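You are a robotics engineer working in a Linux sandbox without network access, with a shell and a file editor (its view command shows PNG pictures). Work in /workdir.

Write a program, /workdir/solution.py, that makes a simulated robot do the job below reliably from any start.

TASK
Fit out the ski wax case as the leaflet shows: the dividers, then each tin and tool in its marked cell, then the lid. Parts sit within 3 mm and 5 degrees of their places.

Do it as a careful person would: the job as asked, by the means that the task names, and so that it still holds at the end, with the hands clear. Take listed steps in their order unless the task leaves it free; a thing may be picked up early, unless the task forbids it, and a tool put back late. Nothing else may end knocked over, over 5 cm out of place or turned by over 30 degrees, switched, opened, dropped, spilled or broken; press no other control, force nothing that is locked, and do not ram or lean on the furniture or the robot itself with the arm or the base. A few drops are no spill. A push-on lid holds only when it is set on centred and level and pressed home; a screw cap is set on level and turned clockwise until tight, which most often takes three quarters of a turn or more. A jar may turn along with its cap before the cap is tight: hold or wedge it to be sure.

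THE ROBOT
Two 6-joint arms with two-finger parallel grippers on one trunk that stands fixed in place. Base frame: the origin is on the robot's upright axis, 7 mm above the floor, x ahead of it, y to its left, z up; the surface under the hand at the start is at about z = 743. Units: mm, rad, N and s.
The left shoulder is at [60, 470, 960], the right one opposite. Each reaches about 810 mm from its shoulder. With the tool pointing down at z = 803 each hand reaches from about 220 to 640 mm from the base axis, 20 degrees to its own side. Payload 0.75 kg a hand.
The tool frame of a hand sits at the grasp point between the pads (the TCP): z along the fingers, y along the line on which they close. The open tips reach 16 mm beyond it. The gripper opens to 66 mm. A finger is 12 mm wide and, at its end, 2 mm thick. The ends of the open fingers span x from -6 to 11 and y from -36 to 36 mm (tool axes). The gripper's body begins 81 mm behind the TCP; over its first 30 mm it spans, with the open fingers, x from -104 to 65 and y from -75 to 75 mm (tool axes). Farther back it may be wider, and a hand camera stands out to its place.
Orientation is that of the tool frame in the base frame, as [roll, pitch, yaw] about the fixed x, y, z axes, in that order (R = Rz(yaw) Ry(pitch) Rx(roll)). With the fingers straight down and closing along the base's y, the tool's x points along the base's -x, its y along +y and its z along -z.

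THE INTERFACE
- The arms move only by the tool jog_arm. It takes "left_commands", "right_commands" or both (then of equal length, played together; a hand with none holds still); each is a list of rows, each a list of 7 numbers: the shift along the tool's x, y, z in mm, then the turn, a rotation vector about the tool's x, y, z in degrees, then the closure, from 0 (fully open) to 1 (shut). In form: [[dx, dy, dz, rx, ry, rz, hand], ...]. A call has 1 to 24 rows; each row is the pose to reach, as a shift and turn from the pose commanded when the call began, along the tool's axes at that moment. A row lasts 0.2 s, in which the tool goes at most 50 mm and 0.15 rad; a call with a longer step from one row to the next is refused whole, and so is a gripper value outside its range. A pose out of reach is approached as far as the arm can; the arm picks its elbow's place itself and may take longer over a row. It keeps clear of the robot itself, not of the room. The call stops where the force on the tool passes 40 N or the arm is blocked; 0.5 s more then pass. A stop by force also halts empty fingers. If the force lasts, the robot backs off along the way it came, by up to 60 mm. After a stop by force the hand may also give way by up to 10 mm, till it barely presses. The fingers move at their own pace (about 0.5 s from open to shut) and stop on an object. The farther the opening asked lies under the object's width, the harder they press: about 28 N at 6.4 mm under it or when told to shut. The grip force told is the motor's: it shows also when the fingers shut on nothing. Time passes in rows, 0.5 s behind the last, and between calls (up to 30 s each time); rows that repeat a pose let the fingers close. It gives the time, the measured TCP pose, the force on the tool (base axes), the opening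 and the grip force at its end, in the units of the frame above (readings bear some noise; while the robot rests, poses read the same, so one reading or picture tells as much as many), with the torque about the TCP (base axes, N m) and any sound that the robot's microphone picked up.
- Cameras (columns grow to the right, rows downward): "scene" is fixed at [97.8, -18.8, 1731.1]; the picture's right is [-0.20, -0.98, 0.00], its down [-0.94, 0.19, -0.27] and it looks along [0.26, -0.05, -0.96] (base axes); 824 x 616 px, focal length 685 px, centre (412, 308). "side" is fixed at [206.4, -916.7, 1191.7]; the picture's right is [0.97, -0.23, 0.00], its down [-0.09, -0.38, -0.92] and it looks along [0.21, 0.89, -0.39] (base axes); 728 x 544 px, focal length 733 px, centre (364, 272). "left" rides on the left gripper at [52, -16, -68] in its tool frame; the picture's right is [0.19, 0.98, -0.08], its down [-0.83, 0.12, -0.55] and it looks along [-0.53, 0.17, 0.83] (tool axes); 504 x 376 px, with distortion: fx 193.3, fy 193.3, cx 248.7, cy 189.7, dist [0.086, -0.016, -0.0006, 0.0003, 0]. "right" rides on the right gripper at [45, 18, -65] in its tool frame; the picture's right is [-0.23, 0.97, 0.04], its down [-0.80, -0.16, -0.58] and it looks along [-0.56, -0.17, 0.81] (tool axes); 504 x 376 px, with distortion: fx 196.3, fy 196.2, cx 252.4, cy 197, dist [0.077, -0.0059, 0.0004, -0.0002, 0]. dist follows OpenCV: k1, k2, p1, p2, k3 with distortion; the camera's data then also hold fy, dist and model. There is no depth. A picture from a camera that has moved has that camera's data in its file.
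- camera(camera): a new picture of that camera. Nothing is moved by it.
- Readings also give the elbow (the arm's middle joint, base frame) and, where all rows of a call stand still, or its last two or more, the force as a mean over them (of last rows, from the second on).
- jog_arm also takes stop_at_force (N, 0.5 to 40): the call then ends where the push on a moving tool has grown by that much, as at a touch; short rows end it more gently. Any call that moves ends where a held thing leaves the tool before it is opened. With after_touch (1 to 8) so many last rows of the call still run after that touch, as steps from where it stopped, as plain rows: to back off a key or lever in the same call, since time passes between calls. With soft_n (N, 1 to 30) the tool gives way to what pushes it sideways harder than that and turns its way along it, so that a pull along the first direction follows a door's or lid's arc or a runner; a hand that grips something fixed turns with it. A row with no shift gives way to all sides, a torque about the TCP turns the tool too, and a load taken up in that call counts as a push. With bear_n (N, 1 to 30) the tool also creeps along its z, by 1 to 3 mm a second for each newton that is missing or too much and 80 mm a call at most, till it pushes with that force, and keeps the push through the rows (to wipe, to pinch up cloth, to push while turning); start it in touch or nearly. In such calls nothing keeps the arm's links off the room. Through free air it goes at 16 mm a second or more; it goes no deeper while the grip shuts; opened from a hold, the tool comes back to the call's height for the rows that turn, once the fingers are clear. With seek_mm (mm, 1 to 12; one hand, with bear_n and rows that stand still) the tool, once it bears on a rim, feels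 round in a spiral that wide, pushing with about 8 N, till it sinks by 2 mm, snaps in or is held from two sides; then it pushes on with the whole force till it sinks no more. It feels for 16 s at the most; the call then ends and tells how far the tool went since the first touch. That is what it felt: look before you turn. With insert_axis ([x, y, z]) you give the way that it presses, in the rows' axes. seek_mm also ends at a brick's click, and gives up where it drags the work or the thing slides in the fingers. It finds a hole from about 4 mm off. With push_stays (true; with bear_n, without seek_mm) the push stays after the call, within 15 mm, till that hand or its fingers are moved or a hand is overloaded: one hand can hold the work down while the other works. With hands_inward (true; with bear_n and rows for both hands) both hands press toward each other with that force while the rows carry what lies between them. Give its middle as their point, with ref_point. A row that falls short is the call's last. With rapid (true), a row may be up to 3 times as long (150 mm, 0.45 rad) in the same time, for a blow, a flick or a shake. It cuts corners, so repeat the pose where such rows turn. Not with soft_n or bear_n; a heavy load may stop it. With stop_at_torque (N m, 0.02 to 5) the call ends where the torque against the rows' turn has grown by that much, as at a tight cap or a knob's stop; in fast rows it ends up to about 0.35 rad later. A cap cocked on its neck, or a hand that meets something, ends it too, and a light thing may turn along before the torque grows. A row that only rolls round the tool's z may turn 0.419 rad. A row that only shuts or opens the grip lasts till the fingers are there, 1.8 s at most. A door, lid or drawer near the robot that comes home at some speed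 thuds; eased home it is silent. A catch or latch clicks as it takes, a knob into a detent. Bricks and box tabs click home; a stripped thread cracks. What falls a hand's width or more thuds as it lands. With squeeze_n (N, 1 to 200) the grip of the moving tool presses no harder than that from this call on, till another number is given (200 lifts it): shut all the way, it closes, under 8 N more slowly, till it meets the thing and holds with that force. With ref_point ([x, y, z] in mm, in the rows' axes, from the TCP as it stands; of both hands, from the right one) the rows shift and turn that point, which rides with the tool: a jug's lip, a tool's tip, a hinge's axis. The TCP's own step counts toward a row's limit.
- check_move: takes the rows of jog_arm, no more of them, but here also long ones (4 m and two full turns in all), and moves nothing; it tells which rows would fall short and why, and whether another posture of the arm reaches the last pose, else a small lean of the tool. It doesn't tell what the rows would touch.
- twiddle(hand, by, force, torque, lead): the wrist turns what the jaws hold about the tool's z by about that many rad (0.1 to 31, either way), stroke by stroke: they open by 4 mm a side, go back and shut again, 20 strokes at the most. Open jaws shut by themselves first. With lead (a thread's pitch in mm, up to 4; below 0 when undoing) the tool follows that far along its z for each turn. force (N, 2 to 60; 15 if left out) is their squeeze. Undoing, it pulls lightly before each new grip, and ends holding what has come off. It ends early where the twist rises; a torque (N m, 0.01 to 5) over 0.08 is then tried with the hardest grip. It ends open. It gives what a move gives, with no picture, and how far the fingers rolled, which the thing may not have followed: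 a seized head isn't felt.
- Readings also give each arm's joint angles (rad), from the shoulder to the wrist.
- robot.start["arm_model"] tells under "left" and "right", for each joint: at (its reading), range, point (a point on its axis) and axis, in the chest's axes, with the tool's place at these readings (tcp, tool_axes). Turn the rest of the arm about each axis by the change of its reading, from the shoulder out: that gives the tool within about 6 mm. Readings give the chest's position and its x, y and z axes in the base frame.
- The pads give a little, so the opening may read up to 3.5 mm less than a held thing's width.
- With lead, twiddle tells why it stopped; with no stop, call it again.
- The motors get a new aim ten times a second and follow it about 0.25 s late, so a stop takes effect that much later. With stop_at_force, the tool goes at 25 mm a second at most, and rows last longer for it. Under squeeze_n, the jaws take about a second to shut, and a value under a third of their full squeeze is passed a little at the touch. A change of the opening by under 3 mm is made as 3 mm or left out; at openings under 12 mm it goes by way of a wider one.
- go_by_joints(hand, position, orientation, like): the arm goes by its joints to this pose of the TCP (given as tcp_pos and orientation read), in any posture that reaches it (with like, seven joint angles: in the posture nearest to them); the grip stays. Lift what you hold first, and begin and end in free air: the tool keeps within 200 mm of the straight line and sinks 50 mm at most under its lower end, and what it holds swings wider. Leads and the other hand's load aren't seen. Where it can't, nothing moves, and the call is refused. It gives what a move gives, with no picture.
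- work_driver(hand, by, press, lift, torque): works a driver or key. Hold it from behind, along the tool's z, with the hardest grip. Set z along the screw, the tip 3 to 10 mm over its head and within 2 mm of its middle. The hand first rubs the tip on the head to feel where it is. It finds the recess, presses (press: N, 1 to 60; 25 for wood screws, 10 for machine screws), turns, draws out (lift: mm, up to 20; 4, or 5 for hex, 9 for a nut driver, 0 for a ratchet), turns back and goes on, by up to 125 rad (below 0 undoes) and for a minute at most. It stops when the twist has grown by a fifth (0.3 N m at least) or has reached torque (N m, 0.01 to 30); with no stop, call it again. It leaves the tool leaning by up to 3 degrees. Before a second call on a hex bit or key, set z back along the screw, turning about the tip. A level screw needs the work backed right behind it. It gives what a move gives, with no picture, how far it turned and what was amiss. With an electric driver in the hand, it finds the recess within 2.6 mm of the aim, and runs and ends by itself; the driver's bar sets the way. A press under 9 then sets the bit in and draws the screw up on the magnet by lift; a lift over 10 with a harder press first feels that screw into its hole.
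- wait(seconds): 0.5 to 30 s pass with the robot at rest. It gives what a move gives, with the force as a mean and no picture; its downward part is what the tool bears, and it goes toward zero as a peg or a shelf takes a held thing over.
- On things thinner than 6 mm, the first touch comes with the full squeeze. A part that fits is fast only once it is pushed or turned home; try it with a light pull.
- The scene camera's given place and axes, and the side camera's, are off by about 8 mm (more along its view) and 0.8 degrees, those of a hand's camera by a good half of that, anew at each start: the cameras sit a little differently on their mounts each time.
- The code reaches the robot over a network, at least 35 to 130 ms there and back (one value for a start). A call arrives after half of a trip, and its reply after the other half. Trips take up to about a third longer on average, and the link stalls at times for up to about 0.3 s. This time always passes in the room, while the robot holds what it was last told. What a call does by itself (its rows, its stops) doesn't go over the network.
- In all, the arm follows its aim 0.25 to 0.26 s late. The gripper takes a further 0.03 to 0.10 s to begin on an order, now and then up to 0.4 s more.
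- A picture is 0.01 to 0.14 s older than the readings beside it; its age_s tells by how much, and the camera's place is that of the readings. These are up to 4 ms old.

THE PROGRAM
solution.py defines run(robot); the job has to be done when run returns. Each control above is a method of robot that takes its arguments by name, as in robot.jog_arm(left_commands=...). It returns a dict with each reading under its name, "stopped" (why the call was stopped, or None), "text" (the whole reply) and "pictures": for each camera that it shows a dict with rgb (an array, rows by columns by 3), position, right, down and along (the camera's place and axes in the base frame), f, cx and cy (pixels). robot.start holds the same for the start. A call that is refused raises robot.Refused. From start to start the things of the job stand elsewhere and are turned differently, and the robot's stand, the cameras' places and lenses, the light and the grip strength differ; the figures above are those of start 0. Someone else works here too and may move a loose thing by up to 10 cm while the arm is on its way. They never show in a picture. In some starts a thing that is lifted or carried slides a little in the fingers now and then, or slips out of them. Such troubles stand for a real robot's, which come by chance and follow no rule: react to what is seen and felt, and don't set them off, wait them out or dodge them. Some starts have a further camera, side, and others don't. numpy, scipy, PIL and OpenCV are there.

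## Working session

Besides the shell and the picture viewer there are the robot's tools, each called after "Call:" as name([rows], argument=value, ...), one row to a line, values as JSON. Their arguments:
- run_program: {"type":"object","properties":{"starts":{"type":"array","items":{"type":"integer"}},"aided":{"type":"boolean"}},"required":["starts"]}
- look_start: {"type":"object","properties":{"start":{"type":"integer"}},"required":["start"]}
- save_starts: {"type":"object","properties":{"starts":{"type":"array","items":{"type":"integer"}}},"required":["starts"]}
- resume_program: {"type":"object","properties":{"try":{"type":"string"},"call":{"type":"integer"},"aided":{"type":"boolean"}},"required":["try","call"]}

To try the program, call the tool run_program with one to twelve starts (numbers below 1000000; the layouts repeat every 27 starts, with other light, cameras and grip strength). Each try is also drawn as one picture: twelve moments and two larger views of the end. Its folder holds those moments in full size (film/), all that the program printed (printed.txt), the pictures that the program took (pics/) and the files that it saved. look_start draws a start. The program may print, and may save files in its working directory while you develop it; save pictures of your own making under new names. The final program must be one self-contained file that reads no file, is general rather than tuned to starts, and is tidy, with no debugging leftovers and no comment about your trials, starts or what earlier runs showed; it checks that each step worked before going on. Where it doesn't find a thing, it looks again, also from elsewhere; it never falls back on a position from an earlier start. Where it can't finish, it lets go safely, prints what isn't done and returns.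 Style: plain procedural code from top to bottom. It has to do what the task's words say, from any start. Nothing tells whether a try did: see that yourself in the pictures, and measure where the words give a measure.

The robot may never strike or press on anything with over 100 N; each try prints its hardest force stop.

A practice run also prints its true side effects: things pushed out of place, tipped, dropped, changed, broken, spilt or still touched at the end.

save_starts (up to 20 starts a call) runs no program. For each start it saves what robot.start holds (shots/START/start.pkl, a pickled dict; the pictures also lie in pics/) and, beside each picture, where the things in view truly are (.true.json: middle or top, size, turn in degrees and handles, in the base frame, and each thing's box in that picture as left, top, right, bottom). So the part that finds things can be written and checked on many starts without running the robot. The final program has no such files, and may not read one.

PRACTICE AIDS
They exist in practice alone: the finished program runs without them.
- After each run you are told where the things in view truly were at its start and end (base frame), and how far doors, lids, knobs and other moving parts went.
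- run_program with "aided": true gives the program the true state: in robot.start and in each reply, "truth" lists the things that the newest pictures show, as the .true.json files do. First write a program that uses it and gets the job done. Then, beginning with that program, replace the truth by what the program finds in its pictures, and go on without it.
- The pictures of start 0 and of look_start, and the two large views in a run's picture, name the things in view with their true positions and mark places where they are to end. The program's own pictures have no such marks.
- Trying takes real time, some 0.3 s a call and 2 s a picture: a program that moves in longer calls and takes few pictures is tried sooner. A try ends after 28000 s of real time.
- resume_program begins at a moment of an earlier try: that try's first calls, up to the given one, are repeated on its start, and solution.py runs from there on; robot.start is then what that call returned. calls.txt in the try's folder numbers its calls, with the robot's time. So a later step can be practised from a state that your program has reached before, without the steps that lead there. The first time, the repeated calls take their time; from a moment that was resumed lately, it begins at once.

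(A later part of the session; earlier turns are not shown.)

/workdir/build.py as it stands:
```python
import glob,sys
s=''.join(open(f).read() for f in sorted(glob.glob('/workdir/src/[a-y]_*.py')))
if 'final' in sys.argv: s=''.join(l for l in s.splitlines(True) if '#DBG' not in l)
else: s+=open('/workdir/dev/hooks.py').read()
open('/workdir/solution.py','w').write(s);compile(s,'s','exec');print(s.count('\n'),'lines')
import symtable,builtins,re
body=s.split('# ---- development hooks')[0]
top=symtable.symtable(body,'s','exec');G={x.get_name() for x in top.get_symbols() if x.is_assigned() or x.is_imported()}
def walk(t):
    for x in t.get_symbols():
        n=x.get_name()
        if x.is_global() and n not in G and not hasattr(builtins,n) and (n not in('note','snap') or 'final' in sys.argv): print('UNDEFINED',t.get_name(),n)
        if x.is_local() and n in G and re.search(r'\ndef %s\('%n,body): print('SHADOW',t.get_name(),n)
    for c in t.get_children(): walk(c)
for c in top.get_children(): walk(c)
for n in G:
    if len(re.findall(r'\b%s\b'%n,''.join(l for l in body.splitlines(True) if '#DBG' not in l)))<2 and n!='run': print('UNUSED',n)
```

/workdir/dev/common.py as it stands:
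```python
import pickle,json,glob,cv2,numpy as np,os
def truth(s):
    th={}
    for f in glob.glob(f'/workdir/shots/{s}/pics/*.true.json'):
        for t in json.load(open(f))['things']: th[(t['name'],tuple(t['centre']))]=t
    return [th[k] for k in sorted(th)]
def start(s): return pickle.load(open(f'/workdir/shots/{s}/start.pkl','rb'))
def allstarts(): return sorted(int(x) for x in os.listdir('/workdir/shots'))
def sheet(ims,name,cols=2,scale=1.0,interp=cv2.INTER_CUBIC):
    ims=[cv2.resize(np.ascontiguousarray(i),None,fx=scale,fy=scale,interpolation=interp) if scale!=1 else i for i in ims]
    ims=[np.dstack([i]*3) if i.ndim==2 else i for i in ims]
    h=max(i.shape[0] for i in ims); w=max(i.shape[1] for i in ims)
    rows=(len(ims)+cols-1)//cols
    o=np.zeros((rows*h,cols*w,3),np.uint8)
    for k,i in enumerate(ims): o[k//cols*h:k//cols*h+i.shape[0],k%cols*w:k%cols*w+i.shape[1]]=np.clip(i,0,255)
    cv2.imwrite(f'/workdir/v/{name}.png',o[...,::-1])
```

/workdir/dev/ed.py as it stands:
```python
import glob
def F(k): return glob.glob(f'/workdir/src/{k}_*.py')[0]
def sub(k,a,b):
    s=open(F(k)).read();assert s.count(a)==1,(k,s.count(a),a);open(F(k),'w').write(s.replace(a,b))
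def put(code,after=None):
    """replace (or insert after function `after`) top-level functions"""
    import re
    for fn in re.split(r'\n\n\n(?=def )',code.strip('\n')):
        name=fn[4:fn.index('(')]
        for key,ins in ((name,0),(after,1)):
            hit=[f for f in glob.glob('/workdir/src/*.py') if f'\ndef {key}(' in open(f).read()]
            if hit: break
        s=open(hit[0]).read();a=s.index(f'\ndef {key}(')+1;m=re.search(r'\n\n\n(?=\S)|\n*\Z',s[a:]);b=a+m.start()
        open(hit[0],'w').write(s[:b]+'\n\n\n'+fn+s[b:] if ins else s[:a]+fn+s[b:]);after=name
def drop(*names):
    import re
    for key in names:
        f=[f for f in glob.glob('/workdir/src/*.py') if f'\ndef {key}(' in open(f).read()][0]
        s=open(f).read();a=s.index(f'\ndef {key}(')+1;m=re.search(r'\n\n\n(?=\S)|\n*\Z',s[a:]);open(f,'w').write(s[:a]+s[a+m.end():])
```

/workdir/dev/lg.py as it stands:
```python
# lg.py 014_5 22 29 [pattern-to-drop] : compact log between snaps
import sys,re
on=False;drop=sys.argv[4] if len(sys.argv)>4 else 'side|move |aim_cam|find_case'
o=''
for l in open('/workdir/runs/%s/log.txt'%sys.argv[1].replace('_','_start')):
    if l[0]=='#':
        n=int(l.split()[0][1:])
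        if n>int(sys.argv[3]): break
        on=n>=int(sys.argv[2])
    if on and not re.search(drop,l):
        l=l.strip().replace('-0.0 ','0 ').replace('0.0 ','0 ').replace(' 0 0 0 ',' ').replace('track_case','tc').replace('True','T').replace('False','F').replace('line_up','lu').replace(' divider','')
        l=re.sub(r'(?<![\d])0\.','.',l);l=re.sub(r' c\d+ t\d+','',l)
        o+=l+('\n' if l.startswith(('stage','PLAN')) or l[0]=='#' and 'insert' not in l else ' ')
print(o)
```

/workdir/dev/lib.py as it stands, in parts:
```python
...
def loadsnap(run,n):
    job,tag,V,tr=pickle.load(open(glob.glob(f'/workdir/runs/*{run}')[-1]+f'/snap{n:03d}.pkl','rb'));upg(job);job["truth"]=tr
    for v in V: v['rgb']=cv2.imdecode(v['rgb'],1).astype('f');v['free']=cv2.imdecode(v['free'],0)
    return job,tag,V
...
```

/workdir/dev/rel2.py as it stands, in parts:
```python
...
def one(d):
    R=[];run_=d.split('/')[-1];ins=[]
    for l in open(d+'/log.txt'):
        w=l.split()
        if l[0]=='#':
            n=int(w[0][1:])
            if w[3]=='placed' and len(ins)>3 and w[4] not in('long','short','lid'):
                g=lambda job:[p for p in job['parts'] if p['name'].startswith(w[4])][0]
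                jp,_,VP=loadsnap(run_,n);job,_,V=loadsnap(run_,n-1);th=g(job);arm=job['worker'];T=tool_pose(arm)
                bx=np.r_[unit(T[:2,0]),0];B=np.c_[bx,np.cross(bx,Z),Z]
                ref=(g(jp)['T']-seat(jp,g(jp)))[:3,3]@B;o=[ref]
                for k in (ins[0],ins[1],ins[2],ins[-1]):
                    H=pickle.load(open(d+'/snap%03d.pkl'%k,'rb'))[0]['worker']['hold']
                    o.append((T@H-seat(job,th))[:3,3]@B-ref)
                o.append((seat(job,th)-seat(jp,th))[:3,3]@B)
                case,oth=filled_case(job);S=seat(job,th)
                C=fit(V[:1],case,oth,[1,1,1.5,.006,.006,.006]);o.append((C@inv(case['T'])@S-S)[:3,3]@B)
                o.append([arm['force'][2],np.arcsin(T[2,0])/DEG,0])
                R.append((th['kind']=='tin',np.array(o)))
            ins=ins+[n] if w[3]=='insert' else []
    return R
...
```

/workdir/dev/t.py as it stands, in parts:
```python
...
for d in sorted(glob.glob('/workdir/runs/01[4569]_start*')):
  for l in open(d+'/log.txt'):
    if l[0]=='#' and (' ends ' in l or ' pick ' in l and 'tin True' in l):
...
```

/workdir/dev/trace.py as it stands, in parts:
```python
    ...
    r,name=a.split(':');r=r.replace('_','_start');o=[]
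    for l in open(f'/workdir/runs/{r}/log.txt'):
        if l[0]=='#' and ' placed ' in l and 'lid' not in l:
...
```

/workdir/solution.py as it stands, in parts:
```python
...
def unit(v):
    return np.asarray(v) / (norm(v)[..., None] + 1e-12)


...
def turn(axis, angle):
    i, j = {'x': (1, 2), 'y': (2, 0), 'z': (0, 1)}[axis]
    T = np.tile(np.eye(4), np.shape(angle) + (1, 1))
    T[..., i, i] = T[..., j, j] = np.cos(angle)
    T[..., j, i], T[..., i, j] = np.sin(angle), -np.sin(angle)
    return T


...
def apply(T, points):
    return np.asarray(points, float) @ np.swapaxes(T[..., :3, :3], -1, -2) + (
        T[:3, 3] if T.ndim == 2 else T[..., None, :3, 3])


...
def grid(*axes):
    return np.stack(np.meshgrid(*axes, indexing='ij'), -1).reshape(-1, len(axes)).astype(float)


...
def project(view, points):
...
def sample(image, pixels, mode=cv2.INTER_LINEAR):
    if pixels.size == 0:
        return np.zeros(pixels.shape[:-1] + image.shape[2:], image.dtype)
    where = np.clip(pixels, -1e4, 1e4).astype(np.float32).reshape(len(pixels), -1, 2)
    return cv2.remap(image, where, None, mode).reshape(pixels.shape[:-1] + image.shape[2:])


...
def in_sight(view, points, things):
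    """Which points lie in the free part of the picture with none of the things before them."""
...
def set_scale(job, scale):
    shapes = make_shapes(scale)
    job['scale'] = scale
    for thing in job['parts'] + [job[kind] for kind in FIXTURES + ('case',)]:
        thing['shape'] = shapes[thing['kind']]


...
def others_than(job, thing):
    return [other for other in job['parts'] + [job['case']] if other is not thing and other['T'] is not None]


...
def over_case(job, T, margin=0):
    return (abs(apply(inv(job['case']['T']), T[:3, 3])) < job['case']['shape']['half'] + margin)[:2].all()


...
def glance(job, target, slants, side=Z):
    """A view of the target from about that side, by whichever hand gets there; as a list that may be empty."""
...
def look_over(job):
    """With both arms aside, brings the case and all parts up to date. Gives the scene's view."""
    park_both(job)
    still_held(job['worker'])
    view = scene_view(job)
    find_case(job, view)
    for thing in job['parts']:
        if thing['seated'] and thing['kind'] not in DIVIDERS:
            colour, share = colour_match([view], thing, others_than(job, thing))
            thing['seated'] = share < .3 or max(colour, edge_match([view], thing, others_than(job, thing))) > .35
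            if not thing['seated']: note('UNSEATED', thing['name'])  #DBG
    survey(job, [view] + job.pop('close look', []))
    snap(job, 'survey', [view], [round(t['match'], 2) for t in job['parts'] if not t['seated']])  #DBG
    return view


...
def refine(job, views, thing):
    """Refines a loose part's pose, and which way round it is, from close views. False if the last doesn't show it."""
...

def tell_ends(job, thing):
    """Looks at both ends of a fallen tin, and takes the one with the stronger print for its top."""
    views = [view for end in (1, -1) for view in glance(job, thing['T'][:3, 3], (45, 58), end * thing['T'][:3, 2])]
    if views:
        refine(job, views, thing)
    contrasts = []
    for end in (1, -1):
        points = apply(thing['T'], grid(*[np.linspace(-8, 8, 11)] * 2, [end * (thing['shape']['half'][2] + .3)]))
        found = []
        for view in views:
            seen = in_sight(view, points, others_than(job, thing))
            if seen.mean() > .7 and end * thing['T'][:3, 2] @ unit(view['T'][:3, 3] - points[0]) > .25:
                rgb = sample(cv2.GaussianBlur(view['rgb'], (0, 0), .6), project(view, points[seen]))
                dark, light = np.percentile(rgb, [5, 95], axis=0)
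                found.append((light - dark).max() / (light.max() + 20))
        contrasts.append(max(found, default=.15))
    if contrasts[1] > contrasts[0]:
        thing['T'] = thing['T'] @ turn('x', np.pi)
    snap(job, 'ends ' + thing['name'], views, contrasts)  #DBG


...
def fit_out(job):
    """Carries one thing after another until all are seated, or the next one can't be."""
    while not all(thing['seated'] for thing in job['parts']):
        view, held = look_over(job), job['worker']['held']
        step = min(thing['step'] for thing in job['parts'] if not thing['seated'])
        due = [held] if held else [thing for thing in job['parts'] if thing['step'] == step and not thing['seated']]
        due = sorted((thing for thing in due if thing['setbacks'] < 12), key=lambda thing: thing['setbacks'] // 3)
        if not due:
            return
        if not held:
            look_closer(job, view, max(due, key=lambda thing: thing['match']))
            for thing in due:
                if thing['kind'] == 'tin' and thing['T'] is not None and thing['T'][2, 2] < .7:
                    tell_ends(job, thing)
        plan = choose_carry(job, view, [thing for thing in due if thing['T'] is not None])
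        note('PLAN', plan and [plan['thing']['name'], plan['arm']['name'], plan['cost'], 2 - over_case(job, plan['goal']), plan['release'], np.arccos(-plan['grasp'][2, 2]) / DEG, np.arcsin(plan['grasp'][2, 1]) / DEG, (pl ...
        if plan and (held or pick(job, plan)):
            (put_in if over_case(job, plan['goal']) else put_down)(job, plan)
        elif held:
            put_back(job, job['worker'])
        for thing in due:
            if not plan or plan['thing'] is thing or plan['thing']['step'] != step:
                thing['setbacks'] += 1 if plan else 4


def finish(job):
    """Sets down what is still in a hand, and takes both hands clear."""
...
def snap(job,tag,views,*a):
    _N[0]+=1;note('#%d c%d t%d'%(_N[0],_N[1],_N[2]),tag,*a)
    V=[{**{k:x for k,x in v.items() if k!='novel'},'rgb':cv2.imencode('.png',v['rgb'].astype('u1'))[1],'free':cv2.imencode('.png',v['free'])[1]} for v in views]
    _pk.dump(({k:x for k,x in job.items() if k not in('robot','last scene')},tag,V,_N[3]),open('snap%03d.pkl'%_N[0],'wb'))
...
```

```bash
cd /workdir/dev && cat > e.py <<'E'
from ed import *
put('''
def tell_ends(job, thing):
    """Looks at both ends of a tin that has tumbled, and takes the one with the stronger print for its top."""
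    views = [view for end in (1, -1) for view in glance(job, thing['T'][:3, 3], (45, 58), end * thing['T'][:3, 2])]
    if views:
        refine(job, views, thing)
    contrasts = {1: [], -1: []}
    for end, view in itertools.product(contrasts, views):
        spots = grid(*[np.linspace(-8, 8, 13)] * 2, [end * (thing['shape']['half'][2] + .3)])
        points = apply(thing['T'], spots)
        seen = in_sight(view, points, others_than(job, thing))
        if seen.mean() > .8 and end * thing['T'][:3, 2] @ unit(view['T'][:3, 3] - points[0]) > .25:
            rgb = sample(cv2.GaussianBlur(view['rgb'], (0, 0), .6), project(view, points[seen]))
            shading = spots[seen] @ np.linalg.lstsq(spots[seen], rgb, rcond=None)[0]
            contrasts[end].append((rgb - shading).std(0).max())
    if max(contrasts[-1], default=5) > max(contrasts[1], default=5):
        thing['T'] = thing['T'] @ turn('x', np.pi)
    snap(job, 'ends ' + thing['name'], views, contrasts[1], contrasts[-1])  #DBG
''')
sub('g',"""                if thing['kind'] == 'tin' and thing['T'] is not None and thing['T'][2, 2] < .7:
                    tell_ends(job, thing)""","""                if thing['kind'] == 'tin' and thing['T'] is not None:
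                    if thing['T'][2, 2] < .7 or thing['lifted'] and not over_case(job, thing['T']):
                        tell_ends(job, thing)""")
E
python e.py; cat > resume.py <<'E'
# resume.py 019_22 100 [python code run on job] : builds a solution that goes on from that snap; prints the call number
import sys,os,pickle,base64,zlib,glob
r=sys.argv[1].replace('_','_start');n=int(sys.argv[2]);d=f'/workdir/runs/{r}'
job=pickle.load(open(d+'/snap%03d.pkl'%n,'rb'))[0];job.pop('close look',None)
for t in job['parts']+[job[k] for k in('case','board','stands','leaflet','trunk')]: t.pop('shape')
os.system('cd /workdir; python build.py')
open('/workdir/solution.py','a').write('''
def _run(robot):
    import base64,zlib
    job=_pk.loads(zlib.decompress(base64.b64decode(%r)));job['robot']=robot;set_scale(job,job['scale'])
    for a in job['arms']: a['signs']=np.array([-a['side'],1,1,-a['side'],1,-a['side']])
    %s
    fit_out(job);finish(job);print([t['name'] for t in job['parts'] if not t['seated']])
'''%(base64.b64encode(zlib.compress(pickle.dumps(job))),(sys.argv[3] if len(sys.argv)>3 else 'pass').replace('\n','\n    ')))
print([l for l in open(d+'/log.txt') if l.startswith('#%d '%n)][0][:40])
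E
python resume.py 019_22 100 "for t in job['parts'][10:]: t['setbacks']=12"
```

```text
1719 lines
#100 c597 t855 survey (0.90 0.77 0.73 0.
```

Call:
resume_program(try="019_start22", call=597, aided=true)

```text
start 22: the program ran to its end; ended at 1056 s after 113 calls; force stops 0; side effects: none; picture: runs/020_start22/film.png
truly, at the start (base frame, mm): long divider middle [267.0, 163.0, 769.0], turned 88.0 degrees; short divider middle [351.0, 161.0, 769.0], turned -114.0 degrees; long divider middle [309.0, 162.0, 769.0], turned 88.0 degrees; short divider middle [394.0, 160.0, 769.0], turned 88.0 degrees; white wax tin middle [512.0, 68.0, 782.0], turned -135.0 degrees; green wax tin middle [449.0, 208.0, 782.0], turned -103.0 degrees; blue wax tin middle [515.0, 221.0, 782.0], turned -92.0 degrees; purple wax tin middle [577.0, 189.0, 775.0], turned -140.0 degrees; red wax tin middle [439.0, 142.0, 782.0], turned -135.0 degrees; yellow wax tin middle [412.0, 70.0, 782.0], turned 174.0 degrees; waxing cork middle [483.0, -13.0, 781.0], turned -92.0 degrees; black ski brush middle [480.0, -116.0, 781.0], turned -92.0 degrees; orange cleaner flask middle [267.0, -243.0, 783.0], turned 165.0 degrees; wax case lid middle [433.0, -340.0, 798.0], turned 64.0 degrees; ski wax case middle [341.0, -60.0, 772.0], turned -92.0 degrees; green project board middle [374.0, -61.0, 757.0], turned -92.0 degrees
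truly, at the end (base frame, mm): long divider middle [318.0, -56.0, 775.0], turned -90.0 degrees; short divider middle [339.0, -16.0, 775.0], turned 0.0 degrees; long divider middle [361.0, -56.0, 775.0], turned -90.0 degrees; short divider middle [340.0, -59.0, 775.0], turned -180.0 degrees; white wax tin middle [380.0, 3.0, 788.0], turned -145.0 degrees; green wax tin middle [339.0, 5.0, 788.0], turned -84.0 degrees; blue wax tin middle [296.0, 5.0, 788.0], turned -73.0 degrees; purple wax tin middle [381.0, -36.0, 788.0], turned 145.0 degrees; red wax tin middle [340.0, -37.0, 788.0], turned 139.0 degrees; yellow wax tin middle [297.0, -36.0, 788.0], turned -124.0 degrees; waxing cork middle [484.0, -13.0, 781.0], turned -92.0 degrees; black ski brush middle [481.0, -116.0, 781.0], turned -92.0 degrees; orange cleaner flask middle [267.0, -243.0, 783.0], turned 165.0 degrees; wax case lid middle [433.0, -340.0, 798.0], turned 64.0 degrees
['cork', 'brush', 'flask', 'lid']
```

```bash
cd /workdir/dev && python lg.py 020_22 0 99 'side|move |aim_cam|find_case|track_c|line_up|stage|insert|last look' | cut -c1-230; cat score.py; python - <<'E'
from lib import *
import glob
n=len(glob.glob('/workdir/runs/020_start22/snap*'));job,_,V=loadsnap('020_start22',n);print([t for t in job['truth'] if 'yellow' in t['name']])
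job,_,V=loadsnap('019_start22',107);print([t for t in job['truth'] if 'yellow' in t['name']])
E
```

```text
#1 survey (.93 .70 .77 .49 .79)
TEXT left joints allow a turn about the tool's z of: [1.745, -4.189] refine yellow tin 1 .99 1.00 1.00 [1.4 2.8 -.8] -1.26 #2 ends yellow tin (1.22) ()
PLAN (yellow tin left 20.41 2 47.65 127.50 .00 [0 0 10.2])
refine yellow tin 1 .85 1.00 1.00 [-1.0 -1.2 .5] -.76 #3 pick yellow tin T
refine yellow tin 1 .87 1.00 1.00 [.3 .1 .1] -.65 gripped 32.40 33.65 [-1.3 -2.5 .1 0 0 -.0] held (.99 .98 .82) [.2 .1 -1.1 0 .4 .1] 32.40 #5 down yellow tin
held (.99 .98 .82) [.2 0 -.3 0 .2 .1] 32.40 #6 down yellow tin
refine yellow tin 1 1.00 1.00 1.00 [-1.4 1.0 -10.8] -.52 #7 survey (.97 .72 .79 .58 .78)
refine yellow tin 1 .77 .97 1.00 [-1.2 0 -.3] -1.06 #8 ends yellow tin (30.62) (2.64)
PLAN (yellow tin left 13.87 2 47.65 52.50 .00 [0 0 10.2])
refine yellow tin 1 1.00 1.00 1.00 [-.6 -.5 -.9] -1.08 #9 pick yellow tin T
refine yellow tin 1 .97 1.00 1.00 [0 .2 -.6] -1.82 gripped 32.20 33.65 [.5 1.6 .2 0 0 -.0] held (.82 .89 .82) [-.4 .3 -.2 0 -3.6 .0] 32.20 #11 down yellow tin
held (.90 .89 .84) [-.1 0 .2 0 0 .0] 32.20 #12 down yellow tin
refine yellow tin 1 .86 1.00 .79 [-.2 .4 -.2] -.69 #13 survey (.88 .71 .79 .57 .79)
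refine yellow tin 1 .97 1.00 1.00 [1.0 .9 -.1] -.78 #14 ends yellow tin (25.15) ()
PLAN (yellow tin left 2.58 1 43.65 7.50 .00 [0 0 10.2])
refine yellow tin 1 .95 1.00 1.00 [.6 .5 .5] -.00 #15 pick yellow tin T
refine yellow tin 1 .96 1.00 1.00 [0 -.1 -1.0] -1.00 gripped 32.20 33.65 [-.5 .2 -2.0 0 0 .0] TEXT right joints allow a turn about the tool's z of: [2.443, -3.491] held (.83 .82 .76) [.1 -.2 -.2 0 -.1 -.0] 32.20 held (.95 .93 .89)
#22 survey (.71 .79 .57 .79)
END 113 1056.20 1005.39 26.93 
# score.py RUN : true case moves, others' moves, and seat errors before the lid (aided runs)
from lib import *
for d in sorted(glob.glob(f'/workdir/runs/{sys.argv[1]}_start*'),key=lambda d:int(d.split('start')[1])):
    last=None;o=[];err={};L={};mv=[]
    for f in sorted(glob.glob(d+'/snap*.pkl')):
        job,tag,V,tr=pickle.load(open(f,'rb'));c=[t for t in tr or [] if t['name']=='ski wax case']
        for t in tr or []:
            n=t['name'];x=np.array(t['centre'])
            if 'divider' not in n and 'ski wax case'!=n and n in L and norm(x-L[n])>2.5 and not any(TN[p['name']]==n and p['lifted'] for p in job['parts']): mv.append('%s#%s:%.0f/%d°'%(n[:6],f[-7:-4],norm(x-L[n]),t['tilt']))
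            L[n]=x
        if not c: continue
        c=c[0];p=np.r_[c['centre'][:2],c['yaw']]
        if last is None: last=p
        if norm(p-last)>2: o.append('#%s %s %s'%(f[-7:-4],tag[:10],(p-last).astype(int)));last=p
        C=shift(*c['centre'])@turn('z',c['yaw']*DEG);k=c['size'][0]/203
        for q in job['parts']:
            if q['seated']:
                e=[apply(inv(C),t['centre'])[:2]-np.multiply(q['cell'],k) for t in tr if t['name']==TN[q['name']]]
                if e and min(map(norm,e))<20: err[q['name'][:3]+str(q['cell'])]=min(e,key=norm)
    print(d.split('start')[1],'case:',*o,'| moved:',*mv,'\n    ',' '.join('%s%.1f'%(n[:3],norm(e)) for n,e in err.items()))
[{'name': 'yellow wax tin', 'centre': [297.0, -36.0, 788.0], 'size': [34.0, 34.0, 51.0], 'yaw': -124.0, 'tilt': 0, 'foot_top_z': [763.0, 814.0]}]
[{'name': 'yellow wax tin', 'centre': [297.0, -38.0, 788.0], 'size': [34.0, 34.0, 51.0], 'yaw': 108.0, 'tilt': 180, 'foot_top_z': [763.0, 814.0]}]
```

```bash
cd /workdir/dev && python - <<'E'
s=open('score.py').read()
s=s.replace("L={};mv=[]","L={};mv=[];tl={}").replace("            L[n]=x\n","            L[n]=x;tl[n]=t['tilt']\n").replace("for n,e in err.items()))","for n,e in err.items()),*['TILT %s %d'%x for x in tl.items() if x[1]>2])")
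s=s.replace("'case:',*o,'| moved:',*mv,'\\n    ',","'case moves:',len(o),'|',*mv,'|',")
open('score.py','w').write(s)
E
cd ..
python build.py
```

```text
1719 lines
```

Call:
run_program(starts=[4,22,15,16,27,28,29,30,32,35,41,44], aided=true)

```text
start 4: the program ran to its end; ended at 1163 s after 759 calls; force stops 0; side effects: none; picture: runs/021_start4/film.png
truly, at the start (base frame, mm): long divider middle [281.0, 78.0, 761.0], turned 83.0 degrees; short divider middle [354.0, 69.0, 761.0], turned 80.0 degrees; long divider middle [311.0, 77.0, 761.0], turned 80.0 degrees; short divider middle [398.0, 61.0, 761.0], turned 80.0 degrees; white wax tin middle [505.0, 41.0, 774.0], turned -99.0 degrees; green wax tin middle [514.0, 88.0, 774.0], turned 167.0 degrees; blue wax tin middle [585.0, 46.0, 767.0], turned -1.0 degrees; purple wax tin middle [446.0, -31.0, 774.0], turned 112.0 degrees; red wax tin middle [495.0, -18.0, 774.0], turned -81.0 degrees; yellow wax tin middle [448.0, 34.0, 774.0], turned 108.0 degrees; waxing cork middle [463.0, -131.0, 772.0], turned -100.0 degrees; black ski brush middle [444.0, -237.0, 772.0], turned -100.0 degrees; orange cleaner flask middle [213.0, -390.0, 775.0], turned -103.0 degrees; wax case lid middle [331.0, -395.0, 791.0], turned 92.0 degrees; ski wax case middle [308.0, -158.0, 764.0], turned -100.0 degrees; green project board middle [342.0, -164.0, 748.0], turned -100.0 degrees
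truly, at the end (base frame, mm): long divider middle [292.0, -149.0, 767.0], turned -101.0 degrees; short divider middle [321.0, -112.0, 767.0], turned -11.0 degrees; long divider middle [334.0, -157.0, 767.0], turned -101.0 degrees; short divider middle [313.0, -155.0, 767.0], turned -11.0 degrees; white wax tin middle [367.0, -98.0, 780.0], turned -70.0 degrees; green wax tin middle [325.0, -90.0, 780.0], turned 151.0 degrees; blue wax tin middle [281.0, -81.0, 780.0], turned -17.0 degrees; purple wax tin middle [359.0, -142.0, 780.0], turned 139.0 degrees; red wax tin middle [316.0, -134.0, 780.0], turned -99.0 degrees; yellow wax tin middle [274.0, -126.0, 780.0], turned 75.0 degrees; waxing cork middle [348.0, -205.0, 778.0], turned -100.0 degrees; black ski brush middle [262.0, -188.0, 778.0], turned -100.0 degrees; orange cleaner flask middle [305.0, -195.0, 781.0], turned -100.0 degrees; wax case lid middle [313.0, -152.0, 797.0], turned 79.0 degrees
The case is fitted out and closed.

start 22: the program ran to its end; ended at 1153 s after 755 calls; force stops 0; side effects: none; picture: runs/021_start22/film.png
truly, at the start (base frame, mm): long divider middle [267.0, 163.0, 769.0], turned 88.0 degrees; short divider middle [351.0, 161.0, 769.0], turned -114.0 degrees; long divider middle [309.0, 162.0, 769.0], turned 88.0 degrees; short divider middle [394.0, 160.0, 769.0], turned 88.0 degrees; white wax tin middle [512.0, 68.0, 782.0], turned -135.0 degrees; green wax tin middle [449.0, 208.0, 782.0], turned -103.0 degrees; blue wax tin middle [515.0, 221.0, 782.0], turned -92.0 degrees; purple wax tin middle [577.0, 189.0, 775.0], turned -140.0 degrees; red wax tin middle [439.0, 142.0, 782.0], turned -135.0 degrees; yellow wax tin middle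 [412.0, 70.0, 782.0], turned 174.0 degrees; waxing cork middle [483.0, -13.0, 781.0], turned -92.0 degrees; black ski brush middle [480.0, -116.0, 781.0], turned -92.0 degrees; orange cleaner flask middle [267.0, -243.0, 783.0], turned 165.0 degrees; wax case lid middle [433.0, -340.0, 798.0], turned 64.0 degrees; ski wax case middle [341.0, -60.0, 772.0], turned -92.0 degrees; green project board middle [374.0, -61.0, 757.0], turned -92.0 degrees
truly, at the end (base frame, mm): short divider middle [343.0, -21.0, 775.0], turned -2.0 degrees; long divider middle [363.0, -62.0, 775.0], turned -92.0 degrees; short divider middle [342.0, -64.0, 775.0], turned 178.0 degrees; white wax tin middle [385.0, 0.0, 788.0], turned -150.0 degrees; green wax tin middle [343.0, 1.0, 788.0], turned -147.0 degrees; blue wax tin middle [301.0, 2.0, 788.0], turned -74.0 degrees; purple wax tin middle [383.0, -44.0, 788.0], turned 141.0 degrees; red wax tin middle [344.0, -43.0, 788.0], turned 137.0 degrees; yellow wax tin middle [300.0, -39.0, 788.0], turned 9.0 degrees; waxing cork middle [384.0, -106.0, 786.0], turned 89.0 degrees; black ski brush middle [299.0, -102.0, 786.0], turned -92.0 degrees; orange cleaner flask middle [339.0, -104.0, 789.0], turned 88.0 degrees; wax case lid middle [343.0, -61.0, 804.0], turned 88.0 degrees
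The case is fitted out and closed.

start 15: the program ran to its end; ended at 1165 s after 747 calls; force stops 0; side effects: none; picture: runs/021_start15/film.png
truly, at the start (base frame, mm): long divider middle [366.0, 261.0, 777.0], turned 83.0 degrees; short divider middle [469.0, 244.0, 777.0], turned 86.0 degrees; long divider middle [410.0, 255.0, 777.0], turned 83.0 degrees; short divider middle [499.0, 244.0, 777.0], turned -97.0 degrees; white wax tin middle [552.0, 285.0, 791.0], turned 114.0 degrees; green wax tin middle [592.0, 245.0, 791.0], turned 18.0 degrees; blue wax tin middle [597.0, 150.0, 791.0], turned 146.0 degrees; purple wax tin middle [537.0, 192.0, 791.0], turned -33.0 degrees; red wax tin middle [615.0, 294.0, 791.0], turned 179.0 degrees; yellow wax tin middle [669.0, 250.0, 783.0], turned -101.0 degrees; waxing cork middle [574.0, 54.0, 789.0], turned -97.0 degrees; black ski brush middle [560.0, -54.0, 789.0], turned -97.0 degrees; orange cleaner flask middle [276.0, -192.0, 791.0], turned -84.0 degrees; wax case lid middle [453.0, -274.0, 808.0], turned 49.0 degrees; ski wax case middle [420.0, 19.0, 780.0], turned -97.0 degrees; green project board middle [454.0, 14.0, 765.0], turned -97.0 degrees
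truly, at the end (base frame, mm): long divider middle [392.0, 23.0, 783.0], turned -97.0 degrees; short divider middle [419.0, 62.0, 783.0], turned 173.0 degrees; long divider middle [436.0, 18.0, 783.0], turned -97.0 degrees; short divider middle [414.0, 17.0, 783.0], turned -7.0 degrees; white wax tin middle [466.0, 79.0, 797.0], turned 70.0 degrees; green wax tin middle [422.0, 83.0, 797.0], turned -46.0 degrees; blue wax tin middle [377.0, 89.0, 797.0], turned 147.0 degrees; purple wax tin middle [461.0, 35.0, 797.0], turned -80.0 degrees; red wax tin middle [416.0, 40.0, 797.0], turned -93.0 degrees; yellow wax tin middle [372.0, 45.0, 797.0], turned -41.0 degrees; waxing cork middle [454.0, -30.0, 795.0], turned -97.0 degrees; black ski brush middle [364.0, -20.0, 795.0], turned -96.0 degrees; orange cleaner flask middle [408.0, -25.0, 797.0], turned -97.0 degrees; wax case lid middle [413.0, 20.0, 814.0], turned 83.0 degrees
The case is fitted out and closed.

start 16: the program ran to its end; ended at 1092 s after 696 calls; force stops 0; side effects: none; picture: runs/021_start16/film.png
truly, at the start (base frame, mm): long divider middle [339.0, 246.0, 776.0], turned 103.0 degrees; short divider middle [413.0, 276.0, 776.0], turned 96.0 degrees; long divider middle [379.0, 256.0, 776.0], turned 103.0 degrees; short divider middle [460.0, 275.0, 776.0], turned 103.0 degrees; white wax tin middle [608.0, 376.0, 781.0], turned 44.0 degrees; green wax tin middle [482.0, 340.0, 789.0], turned -80.0 degrees; blue wax tin middle [513.0, 283.0, 789.0], turned -63.0 degrees; purple wax tin middle [581.0, 248.0, 789.0], turned 50.0 degrees; red wax tin middle [520.0, 224.0, 789.0], turned -137.0 degrees; yellow wax tin middle [541.0, 349.0, 789.0], turned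 -65.0 degrees; waxing cork middle [588.0, 133.0, 787.0], turned -77.0 degrees; black ski brush middle [611.0, 34.0, 787.0], turned -77.0 degrees; orange cleaner flask middle [460.0, -245.0, 789.0], turned -167.0 degrees; wax case lid middle [586.0, -147.0, 804.0], turned -161.0 degrees; ski wax case middle [464.0, 52.0, 778.0], turned -77.0 degrees; green project board middle [496.0, 60.0, 764.0], turned -77.0 degrees
truly, at the end (base frame, mm): long divider middle [484.0, 58.0, 781.0], turned -77.0 degrees; short divider middle [464.0, 50.0, 781.0], turned -167.0 degrees; long divider middle [444.0, 48.0, 781.0], turned -77.0 degrees; short divider middle [455.0, 91.0, 781.0], turned -167.0 degrees; white wax tin middle [490.0, 120.0, 794.0], turned 48.0 degrees; green wax tin middle [449.0, 110.0, 794.0], turned -62.0 degrees; blue wax tin middle [411.0, 101.0, 794.0], turned -37.0 degrees; purple wax tin middle [500.0, 80.0, 794.0], turned 32.0 degrees; red wax tin middle [460.0, 70.0, 794.0], turned 178.0 degrees; yellow wax tin middle [419.0, 61.0, 794.0], turned -171.0 degrees; waxing cork middle [513.0, 22.0, 792.0], turned -77.0 degrees; black ski brush middle [434.0, 3.0, 792.0], turned -76.0 degrees; orange cleaner flask middle [475.0, 13.0, 795.0], turned 104.0 degrees; wax case lid middle [464.0, 52.0, 810.0], turned -77.0 degrees
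The case is fitted out and closed.

start 27: the program ran to its end; ended at 1033 s after 678 calls; force stops 0; side effects: none; picture: runs/021_start27/film.png
truly, at the start (base frame, mm): long divider middle [324.0, 127.0, 764.0], turned 82.0 degrees; short divider middle [385.0, 117.0, 764.0], turned 85.0 degrees; long divider middle [361.0, 117.0, 764.0], turned 90.0 degrees; short divider middle [450.0, 117.0, 764.0], turned 90.0 degrees; white wax tin middle [497.0, 18.0, 778.0], turned 168.0 degrees; green wax tin middle [644.0, 135.0, 770.0], turned -119.0 degrees; blue wax tin middle [577.0, 172.0, 778.0], turned -75.0 degrees; purple wax tin middle [563.0, 17.0, 778.0], turned 110.0 degrees; red wax tin middle [555.0, 113.0, 778.0], turned 141.0 degrees; yellow wax tin middle [487.0, 126.0, 778.0], turned 169.0 degrees; waxing cork middle [548.0, -63.0, 776.0], turned -90.0 degrees; black ski brush middle [547.0, -172.0, 776.0], turned -90.0 degrees; orange cleaner flask middle [312.0, -429.0, 778.0], turned 101.0 degrees; wax case lid middle [454.0, -386.0, 795.0], turned 0.0 degrees; ski wax case middle [399.0, -116.0, 767.0], turned -90.0 degrees; green project board middle [434.0, -116.0, 752.0], turned -90.0 degrees
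truly, at the end (base frame, mm): long divider middle [374.0, -115.0, 770.0], turned -90.0 degrees; short divider middle [397.0, -73.0, 770.0], turned 0.0 degrees; long divider middle [419.0, -115.0, 770.0], turned -90.0 degrees; short divider middle [397.0, -118.0, 770.0], turned -180.0 degrees; white wax tin middle [442.0, -51.0, 784.0], turned 154.0 degrees; green wax tin middle [397.0, -51.0, 784.0], turned -103.0 degrees; blue wax tin middle [352.0, -50.0, 784.0], turned -44.0 degrees; purple wax tin middle [441.0, -96.0, 784.0], turned 158.0 degrees; red wax tin middle [396.0, -94.0, 784.0], turned 83.0 degrees; yellow wax tin middle [353.0, -96.0, 784.0], turned 174.0 degrees; waxing cork middle [441.0, -159.0, 782.0], turned -90.0 degrees; black ski brush middle [352.0, -160.0, 782.0], turned -90.0 degrees; orange cleaner flask middle [395.0, -160.0, 784.0], turned 90.0 degrees; wax case lid middle [396.0, -116.0, 801.0], turned 90.0 degrees
The case is fitted out and closed.

start 28: the program ran to its end; ended at 1131 s after 734 calls; force stops 0; side effects: none; picture: runs/021_start28/film.png
truly, at the start (base frame, mm): long divider middle [258.0, 112.0, 762.0], turned 94.0 degrees; short divider middle [341.0, 117.0, 762.0], turned 94.0 degrees; long divider middle [317.0, 101.0, 762.0], turned 88.0 degrees; short divider middle [390.0, 129.0, 763.0], turned 86.0 degrees; white wax tin middle [495.0, 106.0, 775.0], turned 161.0 degrees; green wax tin middle [636.0, 172.0, 767.0], turned 51.0 degrees; blue wax tin middle [449.0, 182.0, 775.0], turned -104.0 degrees; purple wax tin middle [485.0, 44.0, 775.0], turned 34.0 degrees; red wax tin middle [440.0, 101.0, 775.0], turned -134.0 degrees; yellow wax tin middle [417.0, 55.0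, 775.0], turned -15.0 degrees; waxing cork middle [486.0, -41.0, 773.0], turned -86.0 degrees; black ski brush middle [492.0, -143.0, 773.0], turned -86.0 degrees; orange cleaner flask middle [279.0, -330.0, 775.0], turned 175.0 degrees; wax case lid middle [442.0, -308.0, 790.0], turned 91.0 degrees; ski wax case middle [350.0, -101.0, 764.0], turned -86.0 degrees; green project board middle [383.0, -99.0, 750.0], turned -86.0 degrees
truly, at the end (base frame, mm): long divider middle [373.0, -101.0, 767.0], turned -86.0 degrees; short divider middle [352.0, -105.0, 767.0], turned -176.0 degrees; long divider middle [330.0, -104.0, 767.0], turned -86.0 degrees; short divider middle [349.0, -63.0, 767.0], turned -176.0 degrees; white wax tin middle [388.0, -40.0, 780.0], turned 116.0 degrees; green wax tin middle [347.0, -43.0, 780.0], turned 96.0 degrees; blue wax tin middle [306.0, -46.0, 780.0], turned -87.0 degrees; purple wax tin middle [391.0, -82.0, 780.0], turned 5.0 degrees; red wax tin middle [350.0, -84.0, 780.0], turned 76.0 degrees; yellow wax tin middle [308.0, -87.0, 780.0], turned 3.0 degrees; waxing cork middle [396.0, -141.0, 778.0], turned -86.0 degrees; black ski brush middle [312.0, -147.0, 778.0], turned -86.0 degrees; orange cleaner flask middle [354.0, -144.0, 781.0], turned 94.0 degrees; wax case lid middle [351.0, -102.0, 796.0], turned 94.0 degrees
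The case is fitted out and closed.

start 29: the program ran to its end; ended at 1034 s after 711 calls; force stops 0; side effects: none; picture: runs/021_start29/film.png
truly, at the start (base frame, mm): long divider middle [308.0, 192.0, 772.0], turned 92.0 degrees; short divider middle [395.0, 195.0, 772.0], turned 92.0 degrees; long divider middle [339.0, 201.0, 772.0], turned 91.0 degrees; short divider middle [438.0, 197.0, 772.0], turned 92.0 degrees; white wax tin middle [485.0, 175.0, 786.0], turned -48.0 degrees; green wax tin middle [526.0, 125.0, 786.0], turned -162.0 degrees; blue wax tin middle [555.0, 259.0, 786.0], turned -87.0 degrees; purple wax tin middle [542.0, 195.0, 786.0], turned -72.0 degrees; red wax tin middle [467.0, 258.0, 786.0], turned -45.0 degrees; yellow wax tin middle [644.0, 277.0, 778.0], turned 14.0 degrees; waxing cork middle [541.0, 28.0, 784.0], turned -88.0 degrees; black ski brush middle [545.0, -78.0, 784.0], turned -88.0 degrees; orange cleaner flask middle [287.0, -83.0, 786.0], turned -101.0 degrees; wax case lid middle [467.0, -255.0, 802.0], turned 85.0 degrees; ski wax case middle [399.0, -31.0, 775.0], turned -88.0 degrees; green project board middle [433.0, -29.0, 760.0], turned -88.0 degrees
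truly, at the end (base frame, mm): long divider middle [377.0, -32.0, 778.0], turned -88.0 degrees; short divider middle [399.0, -34.0, 778.0], turned -178.0 degrees; long divider middle [421.0, -31.0, 778.0], turned -88.0 degrees; short divider middle [398.0, 9.0, 778.0], turned -178.0 degrees; white wax tin middle [439.0, 31.0, 791.0], turned -62.0 degrees; green wax tin middle [396.0, 31.0, 791.0], turned -161.0 degrees; blue wax tin middle [353.0, 29.0, 791.0], turned -87.0 degrees; purple wax tin middle [441.0, -10.0, 791.0], turned -120.0 degrees; red wax tin middle [397.0, -12.0, 791.0], turned -61.0 degrees; yellow wax tin middle [355.0, -15.0, 791.0], turned 73.0 degrees; waxing cork middle [443.0, -73.0, 790.0], turned -88.0 degrees; black ski brush middle [357.0, -76.0, 790.0], turned -88.0 degrees; orange cleaner flask middle [401.0, -75.0, 792.0], turned -88.0 degrees; wax case lid middle [400.0, -31.0, 808.0], turned 92.0 degrees
The case is fitted out and closed.

start 30: the program ran to its end; ended at 1143 s after 758 calls; force stops 0; side effects: none; picture: runs/021_start30/film.png
truly, at the start (base frame, mm): long divider middle [310.0, 137.0, 761.0], turned 92.0 degrees; short divider middle [394.0, 140.0, 761.0], turned 92.0 degrees; long divider middle [352.0, 139.0, 761.0], turned 92.0 degrees; short divider middle [417.0, 149.0, 761.0], turned 90.0 degrees; white wax tin middle [688.0, 178.0, 766.0], turned -30.0 degrees; green wax tin middle [486.0, 198.0, 774.0], turned -178.0 degrees; blue wax tin middle [548.0, 187.0, 774.0], turned -112.0 degrees; purple wax tin middle [542.0, 117.0, 774.0], turned -4.0 degrees; red wax tin middle [518.0, 67.0, 774.0], turned 85.0 degrees; yellow wax tin middle [480.0, 125.0, 774.0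], turned 150.0 degrees; waxing cork middle [534.0, -22.0, 772.0], turned -88.0 degrees; black ski brush middle [538.0, -125.0, 772.0], turned -88.0 degrees; orange cleaner flask middle [306.0, -299.0, 774.0], turned -5.0 degrees; wax case lid middle [470.0, -299.0, 789.0], turned -170.0 degrees; ski wax case middle [397.0, -78.0, 763.0], turned -88.0 degrees; green project board middle [429.0, -77.0, 749.0], turned -88.0 degrees
truly, at the end (base frame, mm): long divider middle [418.0, -77.0, 766.0], turned -88.0 degrees; short divider middle [396.0, -38.0, 766.0], turned -178.0 degrees; long divider middle [376.0, -78.0, 766.0], turned -88.0 degrees; short divider middle [397.0, -80.0, 766.0], turned -178.0 degrees; green wax tin middle [396.0, -19.0, 779.0], turned -177.0 degrees; blue wax tin middle [353.0, -18.0, 779.0], turned -110.0 degrees; purple wax tin middle [438.0, -57.0, 779.0], turned 7.0 degrees; red wax tin middle [397.0, -60.0, 779.0], turned -158.0 degrees; yellow wax tin middle [355.0, -59.0, 779.0], turned 92.0 degrees; waxing cork middle [441.0, -118.0, 777.0], turned -88.0 degrees; black ski brush middle [357.0, -120.0, 777.0], turned -88.0 degrees; orange cleaner flask middle [397.0, -121.0, 780.0], turned -88.0 degrees; wax case lid middle [397.0, -77.0, 795.0], turned -88.0 degrees
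The case is fitted out and closed.

start 32: the program ran to its end; ended at 1211 s after 759 calls; force stops 0; side effects: none; picture: runs/021_start32/film.png
truly, at the start (base frame, mm): long divider middle [334.0, 104.0, 769.0], turned 80.0 degrees; short divider middle [418.0, 89.0, 768.0], turned 64.0 degrees; long divider middle [359.0, 108.0, 769.0], turned 81.0 degrees; short divider middle [460.0, 81.0, 768.0], turned 80.0 degrees; white wax tin middle [625.0, 67.0, 774.0], turned -108.0 degrees; green wax tin middle [561.0, 22.0, 782.0], turned -43.0 degrees; blue wax tin middle [553.0, 111.0, 782.0], turned -170.0 degrees; purple wax tin middle [687.0, 68.0, 774.0], turned 119.0 degrees; red wax tin middle [496.0, 27.0, 782.0], turned 125.0 degrees; yellow wax tin middle [533.0, 66.0, 782.0], turned -114.0 degrees; waxing cork middle [524.0, -104.0, 780.0], turned -100.0 degrees; black ski brush middle [506.0, -207.0, 780.0], turned -100.0 degrees; orange cleaner flask middle [257.0, -368.0, 782.0], turned -46.0 degrees; wax case lid middle [387.0, -362.0, 798.0], turned 94.0 degrees; ski wax case middle [374.0, -131.0, 771.0], turned -100.0 degrees; green project board middle [407.0, -137.0, 757.0], turned -100.0 degrees
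truly, at the end (base frame, mm): long divider middle [356.0, -124.0, 774.0], turned -100.0 degrees; short divider middle [376.0, -130.0, 774.0], turned -10.0 degrees; long divider middle [398.0, -132.0, 774.0], turned -100.0 degrees; short divider middle [384.0, -88.0, 774.0], turned 170.0 degrees; white wax tin middle [429.0, -75.0, 788.0], turned -94.0 degrees; green wax tin middle [387.0, -67.0, 788.0], turned -47.0 degrees; blue wax tin middle [344.0, -60.0, 788.0], turned -153.0 degrees; purple wax tin middle [422.0, -117.0, 788.0], turned 19.0 degrees; red wax tin middle [380.0, -110.0, 788.0], turned 174.0 degrees; yellow wax tin middle [338.0, -102.0, 788.0], turned -118.0 degrees; waxing cork middle [412.0, -178.0, 786.0], turned -100.0 degrees; black ski brush middle [327.0, -163.0, 786.0], turned -100.0 degrees; orange cleaner flask middle [368.0, -170.0, 788.0], turned -100.0 degrees; wax case lid middle [377.0, -128.0, 804.0], turned 80.0 degrees
The case is fitted out and closed.

start 35: the program ran to its end; ended at 1560 s after 1037 calls; force stops 1, the hardest at 40 N; side effects: none; picture: runs/021_start35/film.png
truly, at the start (base frame, mm): long divider middle [322.0, 21.0, 769.0], turned 86.0 degrees; short divider middle [422.0, 24.0, 769.0], turned 88.0 degrees; long divider middle [348.0, 33.0, 769.0], turned 84.0 degrees; short divider middle [452.0, 13.0, 769.0], turned -94.0 degrees; white wax tin middle [571.0, -69.0, 783.0], turned -47.0 degrees; green wax tin middle [568.0, 52.0, 783.0], turned -65.0 degrees; blue wax tin middle [506.0, -69.0, 783.0], turned -25.0 degrees; purple wax tin middle [689.0, 60.0, 775.0], turned -105.0 degrees; red wax tin middle [483.0, -13.0, 783.0], turned -127.0 degrees; yellow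 wax tin middle [513.0, 70.0, 783.0], turned 151.0 degrees; waxing cork middle [536.0, -166.0, 781.0], turned -94.0 degrees; black ski brush middle [530.0, -271.0, 781.0], turned -94.0 degrees; orange cleaner flask middle [251.0, -444.0, 782.0], turned -1.0 degrees; wax case lid middle [441.0, -439.0, 799.0], turned -108.0 degrees; ski wax case middle [389.0, -209.0, 772.0], turned -94.0 degrees; green project board middle [423.0, -211.0, 757.0], turned -94.0 degrees
truly, at the end (base frame, mm): long divider middle [415.0, -207.0, 775.0], turned -93.0 degrees; short divider middle [396.0, -166.0, 775.0], turned -4.0 degrees; long divider middle [372.0, -205.0, 775.0], turned -94.0 degrees; short divider middle [393.0, -209.0, 775.0], turned 177.0 degrees; white wax tin middle [439.0, -147.0, 789.0], turned -62.0 degrees; green wax tin middle [396.0, -143.0, 789.0], turned -97.0 degrees; blue wax tin middle [353.0, -142.0, 789.0], turned -50.0 degrees; purple wax tin middle [436.0, -190.0, 789.0], turned 111.0 degrees; red wax tin middle [394.0, -188.0, 789.0], turned -97.0 degrees; yellow wax tin middle [350.0, -186.0, 789.0], turned 104.0 degrees; waxing cork middle [434.0, -252.0, 787.0], turned -93.0 degrees; black ski brush middle [347.0, -247.0, 787.0], turned -94.0 degrees; orange cleaner flask middle [391.0, -248.0, 789.0], turned 87.0 degrees; wax case lid middle [394.0, -206.0, 805.0], turned -94.0 degrees; ski wax case middle [393.0, -206.0, 772.0], turned -93.0 degrees
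The case is fitted out and closed.

start 41: the program ran to its end; ended at 1242 s after 824 calls; force stops 0; side effects: none; picture: runs/021_start41/film.png
truly, at the start (base frame, mm): long divider middle [280.0, 127.0, 774.0], turned 99.0 degrees; short divider middle [368.0, 140.0, 774.0], turned 99.0 degrees; long divider middle [324.0, 133.0, 774.0], turned 99.0 degrees; short divider middle [412.0, 147.0, 774.0], turned 99.0 degrees; white wax tin middle [512.0, 219.0, 788.0], turned -100.0 degrees; green wax tin middle [458.0, 207.0, 788.0], turned 132.0 degrees; blue wax tin middle [596.0, 223.0, 780.0], turned 44.0 degrees; purple wax tin middle [468.0, 133.0, 788.0], turned 90.0 degrees; red wax tin middle [488.0, 88.0, 788.0], turned -88.0 degrees; yellow wax tin middle [545.0, 180.0, 788.0], turned -112.0 degrees; waxing cork middle [536.0, -13.0, 786.0], turned -81.0 degrees; black ski brush middle [553.0, -121.0, 786.0], turned -81.0 degrees; orange cleaner flask middle [276.0, -208.0, 785.0], turned -72.0 degrees; wax case lid middle [517.0, -368.0, 805.0], turned 75.0 degrees; ski wax case middle [398.0, -90.0, 777.0], turned -81.0 degrees; green project board middle [433.0, -84.0, 762.0], turned -81.0 degrees
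truly, at the end (base frame, mm): long divider middle [376.0, -89.0, 780.0], turned -82.0 degrees; short divider middle [398.0, -89.0, 780.0], turned -172.0 degrees; long divider middle [419.0, -83.0, 780.0], turned -82.0 degrees; short divider middle [392.0, -45.0, 780.0], turned -172.0 degrees; white wax tin middle [431.0, -17.0, 794.0], turned -145.0 degrees; green wax tin middle [388.0, -22.0, 794.0], turned 147.0 degrees; blue wax tin middle [344.0, -30.0, 794.0], turned 30.0 degrees; purple wax tin middle [438.0, -60.0, 794.0], turned 104.0 degrees; red wax tin middle [394.0, -66.0, 794.0], turned -89.0 degrees; yellow wax tin middle [349.0, -72.0, 794.0], turned -112.0 degrees; waxing cork middle [448.0, -124.0, 792.0], turned -82.0 degrees; black ski brush middle [359.0, -138.0, 792.0], turned 98.0 degrees; orange cleaner flask middle [404.0, -130.0, 794.0], turned -82.0 degrees; wax case lid middle [398.0, -87.0, 811.0], turned 98.0 degrees
The case is fitted out and closed.

start 44: the program ran to its end; ended at 1260 s after 819 calls; force stops 0; side effects: none; picture: runs/021_start44/film.png
truly, at the start (base frame, mm): long divider middle [365.0, 222.0, 762.0], turned 104.0 degrees; short divider middle [448.0, 241.0, 762.0], turned 104.0 degrees; long divider middle [407.0, 232.0, 762.0], turned 104.0 degrees; short divider middle [473.0, 251.0, 762.0], turned 108.0 degrees; white wax tin middle [604.0, 187.0, 776.0], turned -97.0 degrees; green wax tin middle [644.0, 314.0, 768.0], turned -45.0 degrees; blue wax tin middle [579.0, 271.0, 776.0], turned 11.0 degrees; purple wax tin middle [544.0, 309.0, 776.0], turned -124.0 degrees; red wax tin middle [557.0, 174.0, 776.0], turned -109.0 degrees; yellow wax tin middle [511.0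, 266.0, 776.0], turned 173.0 degrees; waxing cork middle [622.0, 108.0, 774.0], turned -76.0 degrees; black ski brush middle [646.0, 6.0, 774.0], turned -76.0 degrees; orange cleaner flask middle [463.0, -228.0, 776.0], turned 35.0 degrees; wax case lid middle [628.0, -224.0, 792.0], turned -179.0 degrees; ski wax case middle [496.0, 24.0, 765.0], turned -76.0 degrees; green project board middle [528.0, 31.0, 750.0], turned -76.0 degrees
truly, at the end (base frame, mm): long divider middle [521.0, 24.0, 768.0], turned -77.0 degrees; short divider middle [491.0, 58.0, 768.0], turned 13.0 degrees; long divider middle [480.0, 14.0, 768.0], turned -77.0 degrees; short divider middle [502.0, 16.0, 768.0], turned 13.0 degrees; white wax tin middle [528.0, 86.0, 781.0], turned -147.0 degrees; green wax tin middle [486.0, 78.0, 781.0], turned -77.0 degrees; blue wax tin middle [445.0, 69.0, 781.0], turned 18.0 degrees; purple wax tin middle [538.0, 46.0, 781.0], turned -111.0 degrees; red wax tin middle [497.0, 37.0, 781.0], turned -109.0 degrees; yellow wax tin middle [456.0, 27.0, 781.0], turned 159.0 degrees; waxing cork middle [553.0, -13.0, 779.0], turned -77.0 degrees; black ski brush middle [470.0, -33.0, 779.0], turned 103.0 degrees; orange cleaner flask middle [509.0, -23.0, 782.0], turned 103.0 degrees; wax case lid middle [502.0, 19.0, 797.0], turned -77.0 degrees
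The case is fitted out and closed.
```

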